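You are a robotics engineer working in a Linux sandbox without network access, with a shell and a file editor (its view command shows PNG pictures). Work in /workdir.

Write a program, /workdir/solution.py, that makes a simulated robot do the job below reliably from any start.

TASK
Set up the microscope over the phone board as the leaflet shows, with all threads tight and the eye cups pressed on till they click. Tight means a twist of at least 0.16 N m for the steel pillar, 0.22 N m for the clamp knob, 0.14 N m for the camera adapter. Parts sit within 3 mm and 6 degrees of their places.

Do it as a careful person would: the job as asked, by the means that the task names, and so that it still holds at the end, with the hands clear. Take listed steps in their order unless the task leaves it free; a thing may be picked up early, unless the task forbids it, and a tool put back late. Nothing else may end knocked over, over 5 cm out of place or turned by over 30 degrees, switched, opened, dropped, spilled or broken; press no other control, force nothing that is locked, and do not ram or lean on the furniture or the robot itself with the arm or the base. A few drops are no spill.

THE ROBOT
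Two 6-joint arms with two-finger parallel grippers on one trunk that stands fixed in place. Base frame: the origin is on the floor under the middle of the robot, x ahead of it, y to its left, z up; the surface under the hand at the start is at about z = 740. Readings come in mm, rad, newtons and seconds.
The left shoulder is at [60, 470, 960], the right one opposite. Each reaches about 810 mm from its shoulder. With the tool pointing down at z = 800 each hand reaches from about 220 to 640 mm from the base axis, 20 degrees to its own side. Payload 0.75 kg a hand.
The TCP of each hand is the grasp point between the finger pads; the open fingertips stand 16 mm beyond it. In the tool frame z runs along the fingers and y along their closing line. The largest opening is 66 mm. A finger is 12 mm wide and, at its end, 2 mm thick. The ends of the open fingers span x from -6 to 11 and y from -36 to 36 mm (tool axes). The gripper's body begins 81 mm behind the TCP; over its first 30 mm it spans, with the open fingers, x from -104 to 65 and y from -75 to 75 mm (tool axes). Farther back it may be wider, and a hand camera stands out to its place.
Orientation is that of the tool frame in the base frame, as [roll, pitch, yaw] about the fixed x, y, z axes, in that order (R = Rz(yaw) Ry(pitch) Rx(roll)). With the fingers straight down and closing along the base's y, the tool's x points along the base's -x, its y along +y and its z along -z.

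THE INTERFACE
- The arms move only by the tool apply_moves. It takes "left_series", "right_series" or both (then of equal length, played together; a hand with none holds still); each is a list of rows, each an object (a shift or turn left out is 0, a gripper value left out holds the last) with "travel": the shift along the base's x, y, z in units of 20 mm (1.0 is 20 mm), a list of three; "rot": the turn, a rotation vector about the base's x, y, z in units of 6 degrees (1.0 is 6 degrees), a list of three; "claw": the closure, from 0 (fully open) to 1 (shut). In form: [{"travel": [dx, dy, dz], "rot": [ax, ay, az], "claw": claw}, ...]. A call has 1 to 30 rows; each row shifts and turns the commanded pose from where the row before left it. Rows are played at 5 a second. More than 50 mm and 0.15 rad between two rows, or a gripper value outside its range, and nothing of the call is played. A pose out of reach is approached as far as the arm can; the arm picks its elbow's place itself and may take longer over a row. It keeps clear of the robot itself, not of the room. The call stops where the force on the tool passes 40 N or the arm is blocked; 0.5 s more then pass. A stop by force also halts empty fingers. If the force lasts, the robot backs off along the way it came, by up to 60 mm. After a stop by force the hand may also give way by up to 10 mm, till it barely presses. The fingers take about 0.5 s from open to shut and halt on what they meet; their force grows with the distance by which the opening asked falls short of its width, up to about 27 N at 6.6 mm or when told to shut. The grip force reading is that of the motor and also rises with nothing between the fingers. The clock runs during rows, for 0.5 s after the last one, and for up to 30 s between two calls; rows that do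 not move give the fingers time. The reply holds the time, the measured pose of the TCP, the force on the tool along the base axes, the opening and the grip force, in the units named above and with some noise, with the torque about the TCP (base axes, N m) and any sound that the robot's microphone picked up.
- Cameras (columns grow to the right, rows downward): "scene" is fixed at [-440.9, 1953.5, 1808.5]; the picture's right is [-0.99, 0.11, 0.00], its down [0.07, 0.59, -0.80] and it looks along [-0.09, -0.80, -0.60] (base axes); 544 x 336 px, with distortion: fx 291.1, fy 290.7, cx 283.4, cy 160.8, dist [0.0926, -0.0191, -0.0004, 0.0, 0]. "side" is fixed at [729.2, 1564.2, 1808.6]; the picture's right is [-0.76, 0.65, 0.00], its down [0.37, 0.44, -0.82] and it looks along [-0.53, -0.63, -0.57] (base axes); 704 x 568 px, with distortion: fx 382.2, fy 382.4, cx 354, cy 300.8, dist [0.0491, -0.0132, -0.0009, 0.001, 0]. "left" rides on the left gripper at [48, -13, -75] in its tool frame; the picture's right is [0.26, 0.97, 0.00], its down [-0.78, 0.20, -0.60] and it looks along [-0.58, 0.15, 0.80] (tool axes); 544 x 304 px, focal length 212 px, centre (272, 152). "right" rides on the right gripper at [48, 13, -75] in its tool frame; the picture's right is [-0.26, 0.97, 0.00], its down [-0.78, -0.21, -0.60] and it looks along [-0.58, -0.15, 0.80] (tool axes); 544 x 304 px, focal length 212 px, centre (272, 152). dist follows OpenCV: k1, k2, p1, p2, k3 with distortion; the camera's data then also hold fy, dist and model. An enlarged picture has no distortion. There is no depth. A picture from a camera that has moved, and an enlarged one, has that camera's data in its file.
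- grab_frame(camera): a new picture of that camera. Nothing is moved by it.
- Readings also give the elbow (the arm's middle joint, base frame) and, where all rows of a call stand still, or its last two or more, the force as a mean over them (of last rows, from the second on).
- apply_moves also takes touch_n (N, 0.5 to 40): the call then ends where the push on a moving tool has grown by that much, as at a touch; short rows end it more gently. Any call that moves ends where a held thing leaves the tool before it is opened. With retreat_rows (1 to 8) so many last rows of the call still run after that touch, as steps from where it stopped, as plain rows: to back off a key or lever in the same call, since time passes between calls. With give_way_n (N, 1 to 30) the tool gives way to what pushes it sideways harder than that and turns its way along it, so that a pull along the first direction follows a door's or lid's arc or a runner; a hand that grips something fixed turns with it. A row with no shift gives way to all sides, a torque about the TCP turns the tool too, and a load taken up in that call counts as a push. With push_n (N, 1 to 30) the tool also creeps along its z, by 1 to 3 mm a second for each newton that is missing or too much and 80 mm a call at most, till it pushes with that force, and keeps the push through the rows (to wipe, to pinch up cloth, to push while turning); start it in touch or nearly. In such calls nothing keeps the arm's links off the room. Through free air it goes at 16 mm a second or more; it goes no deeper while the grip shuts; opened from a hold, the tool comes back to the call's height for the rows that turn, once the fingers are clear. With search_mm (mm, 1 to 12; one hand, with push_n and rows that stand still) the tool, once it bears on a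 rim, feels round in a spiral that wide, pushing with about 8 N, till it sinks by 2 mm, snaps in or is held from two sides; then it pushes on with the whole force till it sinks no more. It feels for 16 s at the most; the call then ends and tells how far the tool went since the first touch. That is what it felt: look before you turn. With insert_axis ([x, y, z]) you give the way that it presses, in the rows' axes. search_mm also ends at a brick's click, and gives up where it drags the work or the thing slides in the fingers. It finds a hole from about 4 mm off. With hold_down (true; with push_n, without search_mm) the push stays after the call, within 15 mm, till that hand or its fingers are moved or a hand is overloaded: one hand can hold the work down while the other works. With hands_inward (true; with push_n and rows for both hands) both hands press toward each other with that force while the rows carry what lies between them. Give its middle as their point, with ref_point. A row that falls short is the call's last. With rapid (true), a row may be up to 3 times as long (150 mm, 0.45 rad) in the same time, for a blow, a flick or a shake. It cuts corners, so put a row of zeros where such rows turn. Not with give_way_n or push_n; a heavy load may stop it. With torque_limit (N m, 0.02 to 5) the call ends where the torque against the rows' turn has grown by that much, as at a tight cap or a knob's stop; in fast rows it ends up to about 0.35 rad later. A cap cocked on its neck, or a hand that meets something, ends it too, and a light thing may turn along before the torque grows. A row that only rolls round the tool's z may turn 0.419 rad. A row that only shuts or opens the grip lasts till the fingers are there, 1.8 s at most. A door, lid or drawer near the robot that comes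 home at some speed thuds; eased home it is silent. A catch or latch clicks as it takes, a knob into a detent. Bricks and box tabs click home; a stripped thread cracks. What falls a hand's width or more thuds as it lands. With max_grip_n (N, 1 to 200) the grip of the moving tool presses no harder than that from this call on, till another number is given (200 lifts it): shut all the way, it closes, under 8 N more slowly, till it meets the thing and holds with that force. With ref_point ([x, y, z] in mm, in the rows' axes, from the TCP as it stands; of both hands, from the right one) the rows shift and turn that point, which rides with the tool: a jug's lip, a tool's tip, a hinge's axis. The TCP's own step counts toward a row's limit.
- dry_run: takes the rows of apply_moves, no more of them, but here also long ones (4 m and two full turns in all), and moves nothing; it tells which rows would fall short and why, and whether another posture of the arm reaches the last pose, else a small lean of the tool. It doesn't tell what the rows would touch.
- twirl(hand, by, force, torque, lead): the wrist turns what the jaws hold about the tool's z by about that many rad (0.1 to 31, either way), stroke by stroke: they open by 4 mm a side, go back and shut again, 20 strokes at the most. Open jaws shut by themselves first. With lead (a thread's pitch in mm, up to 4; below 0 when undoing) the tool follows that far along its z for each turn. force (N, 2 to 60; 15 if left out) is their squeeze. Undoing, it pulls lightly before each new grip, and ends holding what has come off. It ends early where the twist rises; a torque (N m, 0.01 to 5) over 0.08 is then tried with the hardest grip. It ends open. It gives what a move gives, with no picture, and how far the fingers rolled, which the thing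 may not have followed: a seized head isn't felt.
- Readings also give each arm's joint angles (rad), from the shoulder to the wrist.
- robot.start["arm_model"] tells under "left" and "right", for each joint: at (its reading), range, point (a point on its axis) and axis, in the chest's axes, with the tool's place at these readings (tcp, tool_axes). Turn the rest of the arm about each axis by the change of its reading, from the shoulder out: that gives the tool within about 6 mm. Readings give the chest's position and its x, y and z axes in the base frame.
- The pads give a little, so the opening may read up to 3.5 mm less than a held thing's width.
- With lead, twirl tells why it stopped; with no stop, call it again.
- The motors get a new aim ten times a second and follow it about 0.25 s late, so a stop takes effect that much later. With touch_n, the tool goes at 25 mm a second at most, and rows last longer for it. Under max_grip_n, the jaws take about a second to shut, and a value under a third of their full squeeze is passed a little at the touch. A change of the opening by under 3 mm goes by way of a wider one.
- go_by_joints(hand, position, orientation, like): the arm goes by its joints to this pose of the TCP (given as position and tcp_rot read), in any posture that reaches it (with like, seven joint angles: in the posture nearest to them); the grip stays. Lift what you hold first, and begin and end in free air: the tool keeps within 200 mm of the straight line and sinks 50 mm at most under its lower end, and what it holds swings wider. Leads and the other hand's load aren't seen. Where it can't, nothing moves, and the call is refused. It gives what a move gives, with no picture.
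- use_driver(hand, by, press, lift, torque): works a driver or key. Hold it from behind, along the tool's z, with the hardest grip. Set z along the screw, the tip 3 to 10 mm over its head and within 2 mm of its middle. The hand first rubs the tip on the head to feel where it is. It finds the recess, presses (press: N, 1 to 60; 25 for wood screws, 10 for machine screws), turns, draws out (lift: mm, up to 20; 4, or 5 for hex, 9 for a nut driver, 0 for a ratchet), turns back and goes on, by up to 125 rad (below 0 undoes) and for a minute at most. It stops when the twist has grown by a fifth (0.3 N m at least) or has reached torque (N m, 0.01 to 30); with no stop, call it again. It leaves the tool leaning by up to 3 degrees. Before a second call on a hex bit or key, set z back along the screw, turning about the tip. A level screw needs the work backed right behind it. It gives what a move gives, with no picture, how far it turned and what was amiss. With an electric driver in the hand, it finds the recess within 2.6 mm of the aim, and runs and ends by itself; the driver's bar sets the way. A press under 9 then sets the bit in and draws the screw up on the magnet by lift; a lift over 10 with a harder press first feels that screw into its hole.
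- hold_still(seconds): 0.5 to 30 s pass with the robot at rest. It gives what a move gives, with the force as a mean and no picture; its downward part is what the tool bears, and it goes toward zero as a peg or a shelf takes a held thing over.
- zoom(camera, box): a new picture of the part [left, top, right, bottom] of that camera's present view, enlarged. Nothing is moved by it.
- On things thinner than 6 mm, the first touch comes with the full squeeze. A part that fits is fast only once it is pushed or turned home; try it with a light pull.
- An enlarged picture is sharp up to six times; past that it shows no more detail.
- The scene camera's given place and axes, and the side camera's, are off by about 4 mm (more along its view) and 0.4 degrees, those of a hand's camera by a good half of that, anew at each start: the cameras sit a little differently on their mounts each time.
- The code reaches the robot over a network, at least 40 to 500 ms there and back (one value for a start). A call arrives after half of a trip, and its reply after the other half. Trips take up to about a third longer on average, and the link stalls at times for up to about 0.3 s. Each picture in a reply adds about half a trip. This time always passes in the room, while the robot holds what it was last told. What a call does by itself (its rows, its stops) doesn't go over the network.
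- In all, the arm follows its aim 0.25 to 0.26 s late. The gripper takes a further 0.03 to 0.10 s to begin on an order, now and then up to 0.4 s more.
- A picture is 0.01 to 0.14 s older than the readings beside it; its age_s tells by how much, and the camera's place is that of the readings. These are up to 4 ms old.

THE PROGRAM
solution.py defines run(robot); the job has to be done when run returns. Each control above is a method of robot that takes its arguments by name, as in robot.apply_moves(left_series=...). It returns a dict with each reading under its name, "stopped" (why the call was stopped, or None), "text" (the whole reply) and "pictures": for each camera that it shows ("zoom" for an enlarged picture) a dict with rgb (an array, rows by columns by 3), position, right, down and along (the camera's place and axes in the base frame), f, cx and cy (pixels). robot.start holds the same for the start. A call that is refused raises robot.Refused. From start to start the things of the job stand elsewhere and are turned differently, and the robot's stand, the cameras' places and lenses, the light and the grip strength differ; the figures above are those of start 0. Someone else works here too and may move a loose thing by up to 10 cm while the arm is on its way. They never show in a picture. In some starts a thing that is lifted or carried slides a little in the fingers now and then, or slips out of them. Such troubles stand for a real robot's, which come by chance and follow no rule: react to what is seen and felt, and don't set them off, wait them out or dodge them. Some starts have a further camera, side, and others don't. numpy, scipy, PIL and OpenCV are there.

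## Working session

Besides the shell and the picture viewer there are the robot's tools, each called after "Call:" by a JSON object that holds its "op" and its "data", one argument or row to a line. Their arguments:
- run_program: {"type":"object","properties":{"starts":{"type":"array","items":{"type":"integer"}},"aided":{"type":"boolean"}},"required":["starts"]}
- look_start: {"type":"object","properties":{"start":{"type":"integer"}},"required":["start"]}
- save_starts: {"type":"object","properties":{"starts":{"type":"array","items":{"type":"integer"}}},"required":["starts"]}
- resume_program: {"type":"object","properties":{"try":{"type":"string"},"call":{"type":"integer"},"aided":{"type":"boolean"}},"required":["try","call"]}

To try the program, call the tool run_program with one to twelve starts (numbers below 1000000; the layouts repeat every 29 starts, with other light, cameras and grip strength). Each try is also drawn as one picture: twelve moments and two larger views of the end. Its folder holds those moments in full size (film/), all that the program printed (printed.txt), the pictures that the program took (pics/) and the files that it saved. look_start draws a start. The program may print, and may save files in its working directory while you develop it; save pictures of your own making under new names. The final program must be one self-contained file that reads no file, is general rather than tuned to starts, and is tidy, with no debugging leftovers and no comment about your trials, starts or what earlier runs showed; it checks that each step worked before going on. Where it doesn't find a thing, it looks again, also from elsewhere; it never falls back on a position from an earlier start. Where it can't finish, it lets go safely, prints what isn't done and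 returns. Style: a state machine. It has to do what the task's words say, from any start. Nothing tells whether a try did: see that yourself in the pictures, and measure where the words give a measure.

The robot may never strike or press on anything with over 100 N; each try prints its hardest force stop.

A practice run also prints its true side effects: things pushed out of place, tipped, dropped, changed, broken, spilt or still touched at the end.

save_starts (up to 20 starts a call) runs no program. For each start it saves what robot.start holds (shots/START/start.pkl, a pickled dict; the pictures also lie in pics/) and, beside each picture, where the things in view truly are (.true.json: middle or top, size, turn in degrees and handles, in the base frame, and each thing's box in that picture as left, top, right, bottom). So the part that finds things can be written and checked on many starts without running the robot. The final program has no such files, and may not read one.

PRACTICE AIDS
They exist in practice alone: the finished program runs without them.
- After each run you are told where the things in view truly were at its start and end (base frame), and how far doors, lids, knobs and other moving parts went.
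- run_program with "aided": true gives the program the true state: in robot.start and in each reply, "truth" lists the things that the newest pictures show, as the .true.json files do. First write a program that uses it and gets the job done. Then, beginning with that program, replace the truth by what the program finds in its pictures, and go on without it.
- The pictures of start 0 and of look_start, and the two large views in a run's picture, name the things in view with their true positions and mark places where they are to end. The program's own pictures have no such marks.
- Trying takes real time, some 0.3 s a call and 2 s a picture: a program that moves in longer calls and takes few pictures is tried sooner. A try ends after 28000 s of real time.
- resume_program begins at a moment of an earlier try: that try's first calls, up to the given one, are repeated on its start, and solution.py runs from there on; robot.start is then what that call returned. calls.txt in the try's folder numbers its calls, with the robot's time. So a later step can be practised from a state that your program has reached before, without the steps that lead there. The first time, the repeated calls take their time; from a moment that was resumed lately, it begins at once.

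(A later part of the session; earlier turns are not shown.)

```bash
cd /workdir; ls -la . src tools runs; cat src/10_geometry.py
```

```text
.:
total 4940
drwxr-xr-x  8 agent agent    4096 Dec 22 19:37 .
drwxr-xr-x 22 root  root     4096 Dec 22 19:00 ..
-rw-r--r--  1 agent agent 2666602 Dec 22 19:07 leaflet_a.png
-rw-r--r--  1 agent agent 2339683 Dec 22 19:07 leaflet_b.png
drwxr-xr-x  2 agent agent    4096 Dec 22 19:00 pics
drwxr-xr-x 15 agent agent    4096 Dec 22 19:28 runs
drwxr-xr-x 22 agent agent    4096 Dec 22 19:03 shots
-rw-r--r--  1 agent agent    6800 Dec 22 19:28 solution.py
drwxr-xr-x  2 agent agent    4096 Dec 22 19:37 src
drwxr-xr-x  3 agent agent    4096 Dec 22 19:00 start0
drwxr-xr-x  2 agent agent    4096 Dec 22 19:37 tools

runs:
total 60
drwxr-xr-x 15 agent agent 4096 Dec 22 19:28 .
drwxr-xr-x  8 agent agent 4096 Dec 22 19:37 ..
drwxr-xr-x  3 agent agent 4096 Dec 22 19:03 002_start1
drwxr-xr-x  4 agent agent 4096 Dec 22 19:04 003_start0
drwxr-xr-x  4 agent agent 4096 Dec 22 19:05 004_start0
drwxr-xr-x  4 agent agent 4096 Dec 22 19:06 005_start0
drwxr-xr-x  4 agent agent 4096 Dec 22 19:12 006_start0
drwxr-xr-x  4 agent agent 4096 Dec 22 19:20 007_start0
drwxr-xr-x  4 agent agent 4096 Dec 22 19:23 008_start0
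drwxr-xr-x  4 agent agent 4096 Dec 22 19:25 009_start3
drwxr-xr-x  4 agent agent 4096 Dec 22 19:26 010_start17
drwxr-xr-x  4 agent agent 4096 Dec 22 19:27 011_start15
drwxr-xr-x  4 agent agent 4096 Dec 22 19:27 011_start17
drwxr-xr-x  4 agent agent 4096 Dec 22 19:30 012_start15
drwxr-xr-x  4 agent agent 4096 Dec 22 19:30 012_start17

src:
total 44
drwxr-xr-x 2 agent agent  4096 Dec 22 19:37 .
drwxr-xr-x 8 agent agent  4096 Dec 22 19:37 ..
-rw-r--r-- 1 agent agent  2573 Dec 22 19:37 10_geometry.py
-rw-r--r-- 1 agent agent 12491 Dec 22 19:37 20_shape.py
-rw-r--r-- 1 agent agent 13746 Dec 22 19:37 30_vision.py

tools:
total 52
drwxr-xr-x 2 agent agent 4096 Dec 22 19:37 .
drwxr-xr-x 8 agent agent 4096 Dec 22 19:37 ..
-rw-r--r-- 1 agent agent 1805 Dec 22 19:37 dev.py
-rw-r--r-- 1 agent agent 1385 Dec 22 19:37 fitbase.py
-rw-r--r-- 1 agent agent 4649 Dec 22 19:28 kin.py
-rw-r--r-- 1 agent agent 1885 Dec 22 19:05 lib0.py
-rw-r--r-- 1 agent agent  678 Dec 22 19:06 mont.py
-rw-r--r-- 1 agent agent 2663 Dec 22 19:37 shapefit.py
-rw-r--r-- 1 agent agent  570 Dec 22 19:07 stitch.py
-rw-r--r-- 1 agent agent 1265 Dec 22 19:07 topview.py
-rw-r--r-- 1 agent agent 1043 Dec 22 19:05 truth.py
-rw-r--r-- 1 agent agent 1022 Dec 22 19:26 zm.py
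import copy
import itertools

import cv2
import numpy as np
from scipy.linalg import block_diag
from scipy.spatial import ConvexHull
from scipy.spatial.transform import Rotation

# --------------------------------------------------------------------------
# Poses (4 x 4, mm) and small pose changes (shift, rotation vector)
# --------------------------------------------------------------------------

DEG = np.pi / 180
EYE = np.eye(4)
UP = np.array([0.0, 0.0, 1.0])
TABLE = 740.0


def unit(v):
    v = np.asarray(v, float)
    return v / np.maximum(np.linalg.norm(v, axis=-1, keepdims=True), 1e-12)


def norm(v):
    return float(np.linalg.norm(v))


def wrap(angle):
    return (angle + np.pi) % (2 * np.pi) - np.pi


def rotation(vector):
    return cv2.Rodrigues(np.asarray(vector, float))[0]


def rotvec(R):
    return Rotation.from_matrix(R).as_rotvec()


def pose(R=None, p=(0, 0, 0)):
    T = np.eye(4)
    if R is not None:
        T[:3, :3] = R
    T[:3, 3] = p
    return T


def shift(x, y, z):
    return pose(p=(x, y, z))


def turn_x(a):
    c, s = np.cos(a), np.sin(a)
    return np.array([[1, 0, 0, 0], [0, c, -s, 0], [0, s, c, 0], [0, 0, 0, 1.0]])


def turn_y(a):
    c, s = np.cos(a), np.sin(a)
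    return np.array([[c, 0, s, 0], [0, 1, 0, 0], [-s, 0, c, 0], [0, 0, 0, 1.0]])


def turn_z(a):
    c, s = np.cos(a), np.sin(a)
    return np.array([[c, -s, 0, 0], [s, c, 0, 0], [0, 0, 1, 0], [0, 0, 0, 1.0]])


def inv(T):
    return pose(T[:3, :3].T, -T[:3, :3].T @ T[:3, 3])


def apply(T, points):
    return np.asarray(points, float) @ T[:3, :3].T + T[:3, 3]


def nudge(delta):
    return pose(rotation(delta[3:]), delta[:3])


def offset(A, B):
    """The small change that takes A to B, in A's own axes."""
    D = inv(A) @ B
    return np.r_[D[:3, 3], rotvec(D[:3, :3])]


def adjoint(T):
    """Carries a small change from T's own axes to its parent's."""
    R, (x, y, z) = T[:3, :3], T[:3, 3]
    cross = np.array([[0, -z, y], [z, 0, -x], [-y, x, 0]])
    return np.block([[R, cross @ R], [np.zeros((3, 3)), R]])


def between(A, B, t):
    return pose(rotation(t * rotvec(B[:3, :3] @ A[:3, :3].T)) @ A[:3, :3],
                A[:3, 3] + t * (B[:3, 3] - A[:3, 3]))


def angle_between(a, b):
    return float(np.arccos(np.clip(unit(a) @ unit(b), -1, 1)))


def heading(T):
    return float(np.arctan2(T[1, 0], T[0, 0]))


def spread(across, along, tilt, spin):
    """Covariance of a pose: mm across and along its z, degrees of tilt and spin."""
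    return np.diag(np.array([across, across, along, tilt * DEG, tilt * DEG, spin * DEG]) ** 2)
```

```bash
cd /workdir; cat src/20_shape.py; cat src/30_vision.py
```

```text
# --------------------------------------------------------------------------
# Shapes: edges for the camera fits, solids for hiding and collision tests,
# and coloured surface points for telling the parts apart
# --------------------------------------------------------------------------

SHARP, ROUNDED, AXIS, HOLLOW = range(4)


class Solid:
    """A convex body given by its planes, or a tube round its frame's z."""

    def __init__(self, frame, planes=None, corners=None, tube=None, skin=0.25):
        self.to_local, self.planes, self.tube, self.skin = inv(frame), planes, tube, skin
        if tube:
            radius, _, low, high = tube
            corners = [(radius, 0, low), (-radius, 0, high)]
        corners = apply(frame, corners)
        self.middle = (corners.min(0) + corners.max(0)) / 2
        self.size = np.linalg.norm(corners - self.middle, axis=1).max()

    def distance(self, points):
        p = apply(self.to_local, points)
        if self.planes is not None:
            d = p @ self.planes[:, :3].T - self.planes[:, 3]
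            if len(self.planes) == 6:
                return np.linalg.norm(np.maximum(d, 0), axis=-1) + np.minimum(d.max(-1), 0)
            return d.max(-1)
        radius, bore, low, high = self.tube
        r = np.hypot(p[..., 0], p[..., 1])
        a = np.maximum(r - radius, bore - r) if bore else r - radius
        b = np.maximum(low - p[..., 2], p[..., 2] - high)
        return np.hypot(np.maximum(a, 0), np.maximum(b, 0)) + np.minimum(np.maximum(a, b), 0)

    def hides(self, eye, points, margin):
        """Which lines of sight pass through this solid grown by the margin."""
        grow = margin - self.skin
        o = apply(self.to_local, eye)
        d = apply(self.to_local, points) - o
        if self.planes is not None:
            planes = self.planes
        else:
            planes = np.array([[0, 0, 1, self.tube[3]], [0, 0, -1, -self.tube[2]]], float)
        rate = d @ planes[:, :3].T
        rate = np.where(np.abs(rate) < 1e-9, 1e-9, rate)
        t = (planes[:, 3] + grow - planes[:, :3] @ o) / rate
        first = np.maximum(np.where(rate < 0, t, 0).max(1), 0)
        last = np.minimum(np.where(rate > 0, t, 1).min(1), 1 - max(grow, 0) * 2 / np.linalg.norm(d, axis=1))
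        if self.tube is None:
            return first < last
        a = np.maximum(d[:, 0] ** 2 + d[:, 1] ** 2, 1e-9)
        mid = -(d[:, :2] @ o[:2]) / a
        miss = o[:2] @ o[:2] - a * mid ** 2
        half = np.sqrt(np.maximum((self.tube[0] + grow) ** 2 - miss, 0) / a)
        first, last = np.maximum(first, mid - half), np.minimum(last, mid + half)
        if not self.tube[1]:
            return first < last
        half = np.sqrt(np.maximum((self.tube[1] - grow) ** 2 - miss, 0) / a)
        return (first < last) & ((first < mid - half) | (last > mid + half))


class Shape:
    def __init__(self, step=1.5):
        self.step, self.solids, self._edges, self._skin = step, [], [], []

    def edge(self, frame, points, tangent, n1, n2, radius, kind, weight):
        points = np.atleast_2d(points)
        if weight:
            ones = np.ones((len(points), 1))
            vectors = [(v * ones) @ frame[:3, :3].T for v in (tangent, n1, n2)]
            self._edges.append(np.hstack([apply(frame, points), *vectors,
                                          np.reshape(radius, (-1, 1)) * ones, kind * ones, weight * ones]))

    def paint(self, frame, points, normal, colour):
        points = np.atleast_2d(points)
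        ones = np.ones((len(points), 1))
        self._skin.append(np.hstack([apply(frame, points), (normal * ones) @ frame[:3, :3].T, colour * ones]))

    def stations(self, length, step=None, inset=0.0):
        count = max(1, int(round(length / (step or self.step) + 0.237)))
        return (inset + (np.arange(count) + 0.5) / count * (1 - 2 * inset))[:, None]

    def circle(self, radius, step=None):
        count = 4 * max(2, int(round(radius * 1.57 / (step or self.step) + 0.237)))
        a = (np.arange(count) + 0.5) * 2 * np.pi / count
        return np.c_[np.cos(a), np.sin(a), 0 * a]

    def line(self, frame, a, b, n1, n2, radius=0.0, kind=SHARP, weight=1.0):
        a, b = np.asarray(a, float), np.asarray(b, float)
        self.edge(frame, a + (b - a) * self.stations(norm(b - a), inset=0.04), unit(b - a),
                  unit(n1), unit(n2), radius, kind, weight)

    def lathe(self, steps, frame=EYE, bore=0.0, floor=None, weight=1.0, foot=0.4, bore_colour=None):
        """A turned body from (radius, low, high, colour, low fillet, high fillet) steps."""
        steps = [tuple(s) + (0.0,) * (6 - len(s)) for s in steps]
        for i, (r, low, high, colour, *fillets) in enumerate(steps):
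            below = steps[i - 1][0] if i else 0.0
            above = steps[i + 1][0] if i + 1 < len(steps) else 0.0
            for z, sign, other, f in ((low, -1, below, fillets[0]), (high, 1, above, fillets[1])):
                out = self.circle(r)
                along = np.cross(UP, out)
                if other < r:
                    w = weight * (foot if i == 0 and sign < 0 else 1)
                    self.edge(frame, out * (r - f) + UP * (z - sign * f), along, out, sign * UP, f,
                              ROUNDED if f else SHARP, w)
                    inner = max(other, bore)
                    for t in self.stations(r - inner, 4.0):
                        ring = inner + t * (r - inner)
                        self.paint(frame, self.circle(ring[0], 4.0) * ring + UP * z, sign * UP, colour)
                elif other == r and sign > 0:
                    self.edge(frame, out * r + UP * z, along, out, out, 0, SHARP, weight)
                elif other > r and colour != steps[i + sign][3]:
                    self.edge(frame, out * r + UP * z, along, out, -sign * UP, 0, HOLLOW, weight * 0.5)
            if high - low - sum(fillets) > 1.4:
                self.line(frame, UP * (low + fillets[0]), UP * (high - fillets[1]), UP, UP, r, AXIS, weight)
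            out = self.circle(r, 4.0)
            for t in self.stations(high - low, 4.0):
                self.paint(frame, out * r + UP * (low + t * (high - low)), out, colour)
            skin = 0.25 + 0.3 * max(fillets)
            if bore and floor is not None and low < floor:
                self.solids.append(Solid(frame, tube=(r, 0, low, min(floor, high)), skin=skin))
                low = floor
            if low < high:
                self.solids.append(Solid(frame, tube=(r, bore, low, high), skin=skin))
        if bore:
            out = self.circle(bore)
            along = np.cross(UP, out)
            self.edge(frame, out * bore + UP * steps[-1][2], along, -out, UP, 0, SHARP, weight)
            if floor is None:
                self.edge(frame, out * bore + UP * steps[0][1], along, -out, -UP, 0, SHARP, weight * foot)
        return self

    def mark(self, frame, radius, z, colour=None, weight=1.0):
        """A round patch of another colour on a flat face."""
        out = self.circle(radius)
        self.edge(frame, out * radius + UP * z, np.cross(UP, out), UP, UP, 0, SHARP, weight)
        if colour is not None:
            for rows in self._skin:
                local = apply(inv(frame), rows[:, :3])
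                rows[(np.hypot(local[:, 0], local[:, 1]) < radius) & (abs(local[:, 2] - z) < 0.1), 6] = colour

    def box(self, low, high, colour, frame=EYE, corner=0.0, fillet=0.0, weight=1.0, foot=0.4, hidden=()):
        """A block whose upright edges are rounded by `corner`, the others by `fillet`."""
        low, high = np.array(low, float), np.array(high, float)
        middle, half = (low + high) / 2, (high - low) / 2
        frame = frame @ pose(p=middle)
        corner = max(corner, fillet)
        kind = ROUNDED if fillet else SHARP
        planes = [np.r_[s * np.eye(3)[k], half[k]] for k in range(3) for s in (1, -1)]
        for side in range(4):
            T = frame @ turn_z(side * np.pi / 2)
            a, b, c = half[side % 2], half[1 - side % 2], half[2]
            for sign, w in ((1, weight), (-1, weight * foot)):
                z = sign * (c - fillet)
                if side not in hidden:
                    self.line(T, (a - fillet, corner - b, z), (a - fillet, b - corner, z), (1, 0, 0), sign * UP,
                              fillet, kind, w)
                if corner > 2.5:
                    out = self.circle(corner)
                    out = out[:len(out) // 4]
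                    self.edge(T, out * (corner - fillet) + (a - corner, b - corner, z), np.cross(UP, out), out,
                              sign * UP, fillet, kind, w)
            if c - fillet > 1.6 and side not in hidden and (side + 1) % 4 not in hidden:
                self.line(T, (a - corner, b - corner, fillet - c), (a - corner, b - corner, c - fillet),
                          (1, 0, 0), (0, 1, 0), corner, ROUNDED if corner else SHARP, weight)
            if corner > 1:
                n = turn_z((side + 0.5) * np.pi / 2)[:3, 0]
                planes.append(np.r_[n, (a + b - 2 * corner) * 0.7071 + corner * 0.93])
        gap = max(4.0, half.max() / 10)
        for k, sign in itertools.product(range(3), (1, -1)):
            axes = [[sign * half[k]] if j == k else (self.stations(2 * half[j], gap)[:, 0] * 2 - 1) * half[j]
                    for j in range(3)]
            self.paint(frame, list(itertools.product(*axes)), sign * np.eye(3)[k], colour)
        self.solids.append(Solid(frame, np.array(planes), [-half, half], skin=0.25 + 0.3 * fillet))
        return self

    def hull(self, corners, colour, frame=EYE, skin=0.25):
        """A convex body that hides and collides but gives no edges of its own."""
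        corners = np.asarray(corners, float)
        planes = np.unique((ConvexHull(corners).equations * (1, 1, 1, -1)).round(5), axis=0)
        if len(planes) == 6:
            planes = np.vstack([planes, planes[:1]])
        self.solids.append(Solid(frame, planes, corners, skin=skin))
        for plane in planes:
            face = corners[abs(corners @ plane[:3] - plane[3]) < 0.01]
            self.paint(frame, np.vstack([face.mean(0), (2 * face + face.mean(0)) / 3]), plane[:3], colour)
        return self

    def done(self):
        self.edges = np.vstack(self._edges) if self._edges else np.zeros((0, 15))
        skin = np.vstack(self._skin)
        lifted = skin[:, :3] + 0.4 * skin[:, 3:6]
        self.skin = skin[self.distance(lifted) > 0]
        self.low, self.high = skin[:, :3].min(0), skin[:, :3].max(0)
        self.middle = (self.low + self.high) / 2
        self.size = np.linalg.norm(skin[:, :3] - self.middle, axis=1).max() + 2
        return self

    def distance(self, points):
        return np.min([s.distance(points) for s in self.solids], axis=0)

    def hides(self, eye, points, margin=0.0):
        hidden = np.zeros(len(points), bool)
        rays = unit(points - eye)
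        for s in self.solids:
            to = s.middle - eye
            near = ~hidden & (to @ to - (rays @ to) ** 2 < (s.size + margin) ** 2)
            if near.any():
                hidden[near] = s.hides(eye, points[near], margin)
        return hidden

    def outline(self, eye):
        """Points, tangents and weights of the edges that face an eye (all in the shape's axes),
        and the way that each leads out of the body's silhouette (zero on inner edges)."""
        axis = self.edges[self.edges[:, 13] == AXIS]
        flipped = axis * np.r_[1, 1, 1, -1, -1, -1, np.ones(9)]
        rows = np.vstack([self.edges, flipped])
        p, t, n1, n2, radius, kind = rows[:, :3], rows[:, 3:6], rows[:, 6:9], rows[:, 9:12], rows[:, 12], rows[:, 13]
        view = p - eye
        flat = view - t * (view * t).sum(1, keepdims=True)
        reach = np.linalg.norm(flat, axis=1)
        side = unit(np.cross(t, flat))
        side *= np.where((kind != AXIS) & ((side * (n1 + n2)).sum(1) < 0), -1, 1)[:, None]
        sine = np.minimum(radius / np.maximum(reach, 1e-6), 0.99)[:, None]
        points = p + radius[:, None] * (side * np.sqrt(1 - sine ** 2) - unit(flat) * sine)
        view = unit(points - eye)
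        f1, f2 = -(view * n1).sum(1), -(view * n2).sum(1)
        rim = (kind == AXIS) | ((f1 * f2 < 0) & (kind != HOLLOW))
        crease = (np.minimum(f1, f2) > 0.06) & ((kind == SHARP) | (kind == HOLLOW))
        keep = (rim | crease) & (reach > 0.25 * np.linalg.norm(p - eye, axis=1))
        return points[keep], t[keep], rows[keep, 14], (side * rim[:, None])[keep], np.flatnonzero(keep)


# --------------------------------------------------------------------------
# Pictures, and fitting shapes to their edges
# --------------------------------------------------------------------------

BINS = 8


class Picture:
    """One picture with its lens; `T` is the camera's pose (x right, y down, z along)."""

    def __init__(self, data, T, blockers=()):
        self.rgb, self.T, self.blockers = data["rgb"], T, list(blockers)
        self.f, self.centre = float(data["f"]), np.array([data["cx"], data["cy"]], float) - 0.5
        self.height, self.width = self.rgb.shape[:2]
        image = self.rgb.astype(np.float32)
        grey = image.mean(2, keepdims=True)
        self.gx, self.gy = self.slopes(cv2.GaussianBlur(grey + 1.5 * cv2.GaussianBlur(image - grey, (0, 0), 0.7),
                                                        (0, 0), 0.9))
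        self.boost = 60 / (cv2.GaussianBlur(grey, (0, 0), 1.5) + 22)
        tone = np.log(image + 22) * 60
        self.tone = 1.5 * tone - 0.5 * tone.mean(2, keepdims=True)
        self.noise = max(0.35, float(np.percentile((np.sqrt((self.gx ** 2).mean(2)) * self.boost)[::3, ::3], 45)))
        self._fields = {}

    @staticmethod
    def slopes(image):
        return (cv2.Sobel(image, cv2.CV_32F, 1, 0, scale=0.125), cv2.Sobel(image, cv2.CV_32F, 0, 1, scale=0.125))

    def project(self, points):
        """Pixels of points given in the camera's axes."""
        return self.f * points[..., :2] / np.maximum(points[..., 2:], 1.0) + self.centre

    def inside(self, pixels, border=2):
        return ((pixels > border) & (pixels < (self.width - 1 - border, self.height - 1 - border))).all(-1)

    def sample(self, image, pixels):
        flat = pixels.reshape(len(pixels), -1, 2).astype(np.float32)
        out = cv2.remap(image, flat[..., 0], flat[..., 1], cv2.INTER_LINEAR, borderMode=cv2.BORDER_REPLICATE)
        return out.reshape(pixels.shape[:-1] + (-1,))

    def field(self, scale):
        """For each edge direction, how near each pixel of the shrunk picture is to such an edge."""
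        if scale not in self._fields:
            small = cv2.resize(self.tone, None, fx=1 / scale, fy=1 / scale, interpolation=cv2.INTER_AREA)
            gx, gy = self.slopes(cv2.GaussianBlur(small, (0, 0), 0.8))
            xx, yy, xy = (gx * gx).mean(2), (gy * gy).mean(2), (gx * gy).mean(2)
            angle = 0.5 * np.arctan2(2 * xy, xx - yy)
            power = np.sqrt(xx + yy)
            v, u = np.mgrid[:len(small), :small.shape[1]].astype(np.float32)
            ridge = np.ones(power.shape, bool)
            for sign in (1, -1):
                ridge &= power >= cv2.remap(power, u + sign * np.cos(angle), v + sign * np.sin(angle),
                                            cv2.INTER_LINEAR, borderMode=cv2.BORDER_REPLICATE)
            strength = ridge * power ** 2 / (power ** 2 + (4 * self.noise) ** 2)
            planes = []
            for k in range(BINS):
                plane = (strength * np.cos(angle - k * np.pi / BINS) ** 12).astype(np.float32)
                near = np.minimum(cv2.GaussianBlur(plane, (0, 0), 1.3) * 3.3, 1)
                planes.append(near - 0.6 * cv2.GaussianBlur(near, (0, 0), 5))
            self._fields[scale] = np.array(planes)
        return self._fields[scale]

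    def crossings(self, pixels, normals, reach):
        """The edges met along each normal: their distances and how clear they are."""
        s = np.arange(-reach - 1, reach + 2, dtype=float)
        tangents = normals[:, ::-1] * (1, -1)
        grid = (pixels[:, None, None] + s[:, None, None] * normals[:, None, None]
                + np.arange(-3, 4, 1.5)[:, None] * tangents[:, None, None])
        gx, gy = self.sample(self.gx, grid).mean(2), self.sample(self.gy, grid).mean(2)
        nx, ny = normals[:, 0, None, None], normals[:, 1, None, None]
        across = np.sqrt(((gx * nx + gy * ny) ** 2).mean(2))
        along = ((gx * ny - gy * nx) ** 2).mean(2)[:, 1:-1]
        a, b, c = across[:, :-2], across[:, 1:-1], across[:, 2:]
        peak = (b >= a) & (b > c) & self.inside(grid[:, 1:-1, 2], 1)
        place = s[1:-1] + np.clip(0.5 * (c - a) / np.maximum(2 * b - a - c, 1e-6), -0.5, 0.5)
        power = b * self.sample(self.boost, grid[:, 1:-1, 2])[..., 0] / self.noise
        clear = peak * power ** 3 / (power ** 3 + 2.6 ** 3) * (b ** 2 / (b ** 2 + 4 * along + 1e-9)) ** 2
        clear *= 0.6 + 0.4 * power / (power + 12)
        best = np.argsort(-clear, axis=1)[:, :5]
        return np.take_along_axis(place, best, 1), np.take_along_axis(clear, best, 1)

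    def in_sight(self, points, bodies, own):
        """Which points (base frame) no body hides from the camera."""
        eye = self.T[:3, 3]
        free = np.ones(len(points), bool)
        rays = unit(points - eye)
        for body in list(bodies) + self.blockers:
            to = apply(body.T, body.shape.middle) - eye
            near = free & (to @ to - np.maximum(rays @ to, 0) ** 2 < (body.shape.size + 3) ** 2)
            if near.any():
                back = inv(body.T)
                margin = 0.0 if body is own else body.margin
                free[near] = ~body.shape.hides(apply(back, eye), apply(back, points[near]), margin)
        return free

    def outline(self, body, bodies):
        """The body's visible edge points: camera-frame points, pixels, normals, weights."""
        T = inv(self.T) @ body.T
        p, t, w, out, index = body.shape.outline(inv(T)[:3, 3])
        x = apply(T, p)
        pixels = self.project(x)
        keep = (x[:, 2] > 15) & self.inside(pixels, 4)
        keep[keep] = self.in_sight(apply(body.T, p[keep]), bodies, body)
        x, pixels = x[keep], pixels[keep]
        along = self.project(x + t[keep] @ T[:3, :3].T) - pixels
        length = np.linalg.norm(along, axis=1)
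        w = w[keep] * np.minimum(length * body.shape.step / 6, 1)
        return x, pixels, unit(along[:, ::-1] * (1, -1)), w, index[keep]


class Body:
    """A shape at a pose."""

    def __init__(self, shape, T, margin=0.0):
        self.shape, self.T, self.margin = shape, T, margin


class Unknown:
    """A pose that a fit may change, with the bodies and cameras that ride on it."""

    def __init__(self, T, cov, riders):
        self.T, self.start, self.info = T, T, np.linalg.inv(cov)
        self.cov, self.riders = cov, [(r, inv(T) @ r.T) for r in riders]

    def place(self, T):
        self.T = T
        for rider, mount in self.riders:
            rider.T = T @ mount

    def carries(self, thing):
        return any(thing is rider for rider, _ in self.riders)


class Fit:
    """Moves the unknown poses till the bodies' edges lie on the pictures' edges."""

    def __init__(self, pictures, bodies, unknowns, others=()):
        self.pictures, self.bodies, self.unknowns = pictures, bodies, unknowns
        self.solids = list(bodies) + [b for b in others if not any(b is a for a in bodies)]
        self.support = {}

    def traces(self, only=None):
        """For each body in each picture: its edge points and how their pixels follow the unknowns."""
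        for picture, body in itertools.product(self.pictures, self.bodies):
            signs = [u.carries(body) - u.carries(picture) for u in self.unknowns]
            if not any(signs) or (only is not None and not signs[only]):
                continue
            x, pixels, normals, weights, index = picture.outline(body, self.solids)
            if len(x) < 3:
                continue
            lens = np.zeros((len(x), 2, 3))
            lens[:, 0, 0] = lens[:, 1, 1] = picture.f / x[:, 2]
            lens[:, :, 2] = -picture.f * x[:, :2] / x[:, 2:] ** 2
            flow = np.zeros((len(x), 2, 6 * len(signs)))
            for k, (unknown, sign) in enumerate(zip(self.unknowns, signs)):
                if sign:
                    T = inv(picture.T) @ unknown.T
                    rows = lens @ T[:3, :3]
                    local = apply(inv(T), x)[:, None]
                    flow[:, :, 6 * k:6 * k + 6] = sign * np.concatenate([rows, np.cross(local, rows)], 2)
            yield picture, body, pixels, normals, weights, flow, index

    def search(self, k, keep=1):
        """Tries many poses within one unknown's spread and returns the best few that differ."""
        unknown, rng = self.unknowns[k], np.random.default_rng(0)
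        traces = [(p, px, n, w, flow[:, :, 6 * k:6 * k + 6]) for p, _, px, n, w, flow, _ in self.traces(k)]
        if not traces:
            return [unknown.T]
        every = max(1, sum(len(t[1]) for t in traces) // 220)
        traces = [(p, px[::every], n[::every], w[::every], flow[::every]) for p, px, n, w, flow in traces]
        root = np.linalg.cholesky(unknown.cov)
        across = np.vstack([np.einsum("nk,nkj->nj", n, flow) for _, _, n, _, flow in traces]) @ root
        _, gain, axes = np.linalg.svd(across / np.sqrt(len(across)), full_matrices=False)
        if gain[0] < 0.8:
            return [unknown.T]

        def score(z, scale):
            total = -0.012 * np.maximum((z ** 2).sum(1) - 6, 0) * sum(t[3].sum() for t in traces) / 6
            delta = (z @ axes @ root.T).astype(np.float32)
            for picture, pixels, normals, weights, flow in traces:
                field = picture.field(scale)
                moved = pixels[..., None].astype(np.float32) + flow.astype(np.float32) @ delta.T
                u, v = ((moved + 0.5) / scale).astype(int).transpose(1, 0, 2)
                bins = np.round(np.arctan2(normals[:, 1], normals[:, 0]) / np.pi * BINS).astype(int) % BINS
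                there = (u >= 0) & (v >= 0) & (u < field.shape[2]) & (v < field.shape[1])
                total += weights @ (field[bins[:, None], v * there, u * there] * there)
            return total

        scale = next(s for s in (1, 2, 3, 4, 6) if s == 6 or np.prod(np.maximum(gain * 2.2 / s, 1)) < 2500)
        z = rng.normal(size=(3000, len(gain))) * np.where(gain > 0.7 * scale, 1.25, 0.3)
        z[0] = 0
        while True:
            for size in (1.2, 0.6):
                z = self.distinct(z, score(z, scale), gain / scale, 8)
                step = np.minimum(size * scale / gain, 0.7)
                z = np.vstack([z, np.repeat(z, 70, 0) + rng.normal(size=(70 * len(z), len(gain))) * step])
            if scale == 1:
                break
            scale //= 2
        z = self.distinct(z, score(z, 1), gain / 1.5, keep)
        return [unknown.T @ nudge(root @ axes.T @ row) for row in z]

    @staticmethod
    def distinct(z, scores, gain, count):
        z, chosen = z[np.argsort(-scores)], []
        while len(z) and len(chosen) < count:
            chosen.append(z[0])
            z = z[np.linalg.norm((z - z[0]) * gain, axis=1) > 1.5]
        return np.array(chosen)

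    def refine(self, widths=(3.0, 1.8, 1.1, 0.8)):
        """Gauss-Newton on softly chosen edges; returns the evidence for the result."""
        size = 6 * len(self.unknowns)
        prior = block_diag(*[u.info for u in self.unknowns])
        for width in widths:
            self.rows = []
            for picture, body, pixels, normals, weights, flow, index in self.traces():
                places, clear = picture.crossings(pixels, normals, int(2.5 * width + 2))
                self.rows.append((picture, body, np.einsum("nk,nkj->nj", normals, flow), places, clear, weights,
                                  pixels, normals, index))
            self.support = {}
            if not self.rows:
                return -np.inf
            J, places, clear, weights = (np.concatenate([r[k] for r in self.rows]) for k in (2, 3, 4, 5))
            away = np.concatenate([offset(u.start, u.T) for u in self.unknowns])
            delta = np.zeros(size)
            for _ in range(5):
                gaps = places - (J @ delta)[:, None]
                match = clear * np.exp(-0.5 * (gaps / width) ** 2)
                found = match.sum(1)
                trust = weights * found / (found + 0.25) * 0.25 / width ** 2
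                gap = (match * gaps).sum(1) / (found + 1e-9)
                seen = (J.T * trust) @ J
                delta += np.linalg.solve(seen + prior, J.T @ (trust * gap) - prior @ (away + delta))
            for k, unknown in enumerate(self.unknowns):
                unknown.place(unknown.T @ nudge(delta[6 * k:6 * k + 6]))
        self.cov, self.seen = np.linalg.inv(seen + prior), seen
        hit = np.minimum((clear * np.exp(-0.5 * (gaps / 1.2) ** 2)).max(1) / 0.7, 1)
        ends = np.cumsum([len(r[5]) for r in self.rows])
        for row, hits in zip(self.rows, np.split(hit, ends[:-1])):
            got, total = self.support.get(id(row[1]), (0.0, 0.0))
            self.support[id(row[1])] = (got + hits @ row[5], total + row[5].sum())
        away = away + delta
        self.surprise = float(np.sqrt(away @ prior @ away))
        return float((hit - 0.3) @ weights) - 0.5 * self.surprise ** 2

    def run(self, tries=3):
        """Searches each unknown in turn, then refines all of them together."""
        best = -np.inf
        for k, unknown in enumerate(self.unknowns):
            before, results = [u.T for u in self.unknowns], []
            for T in self.search(k, tries):
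                for u, old in zip(self.unknowns, before):
                    u.place(old)
                unknown.place(T)
                alone = Fit(self.pictures, self.bodies, [unknown], self.solids)
                results.append((alone.refine((2.5, 1.2)), unknown.T))
            unknown.place(max(results, key=lambda r: r[0])[1])
        return max(best, self.refine((1.8, 1.1, 0.8)))

    def share(self, body):
        """The share of the body's expected edges that the pictures show."""
        got, total = self.support.get(id(body), (0.0, 0.0))
        return got / (total + 3)
```

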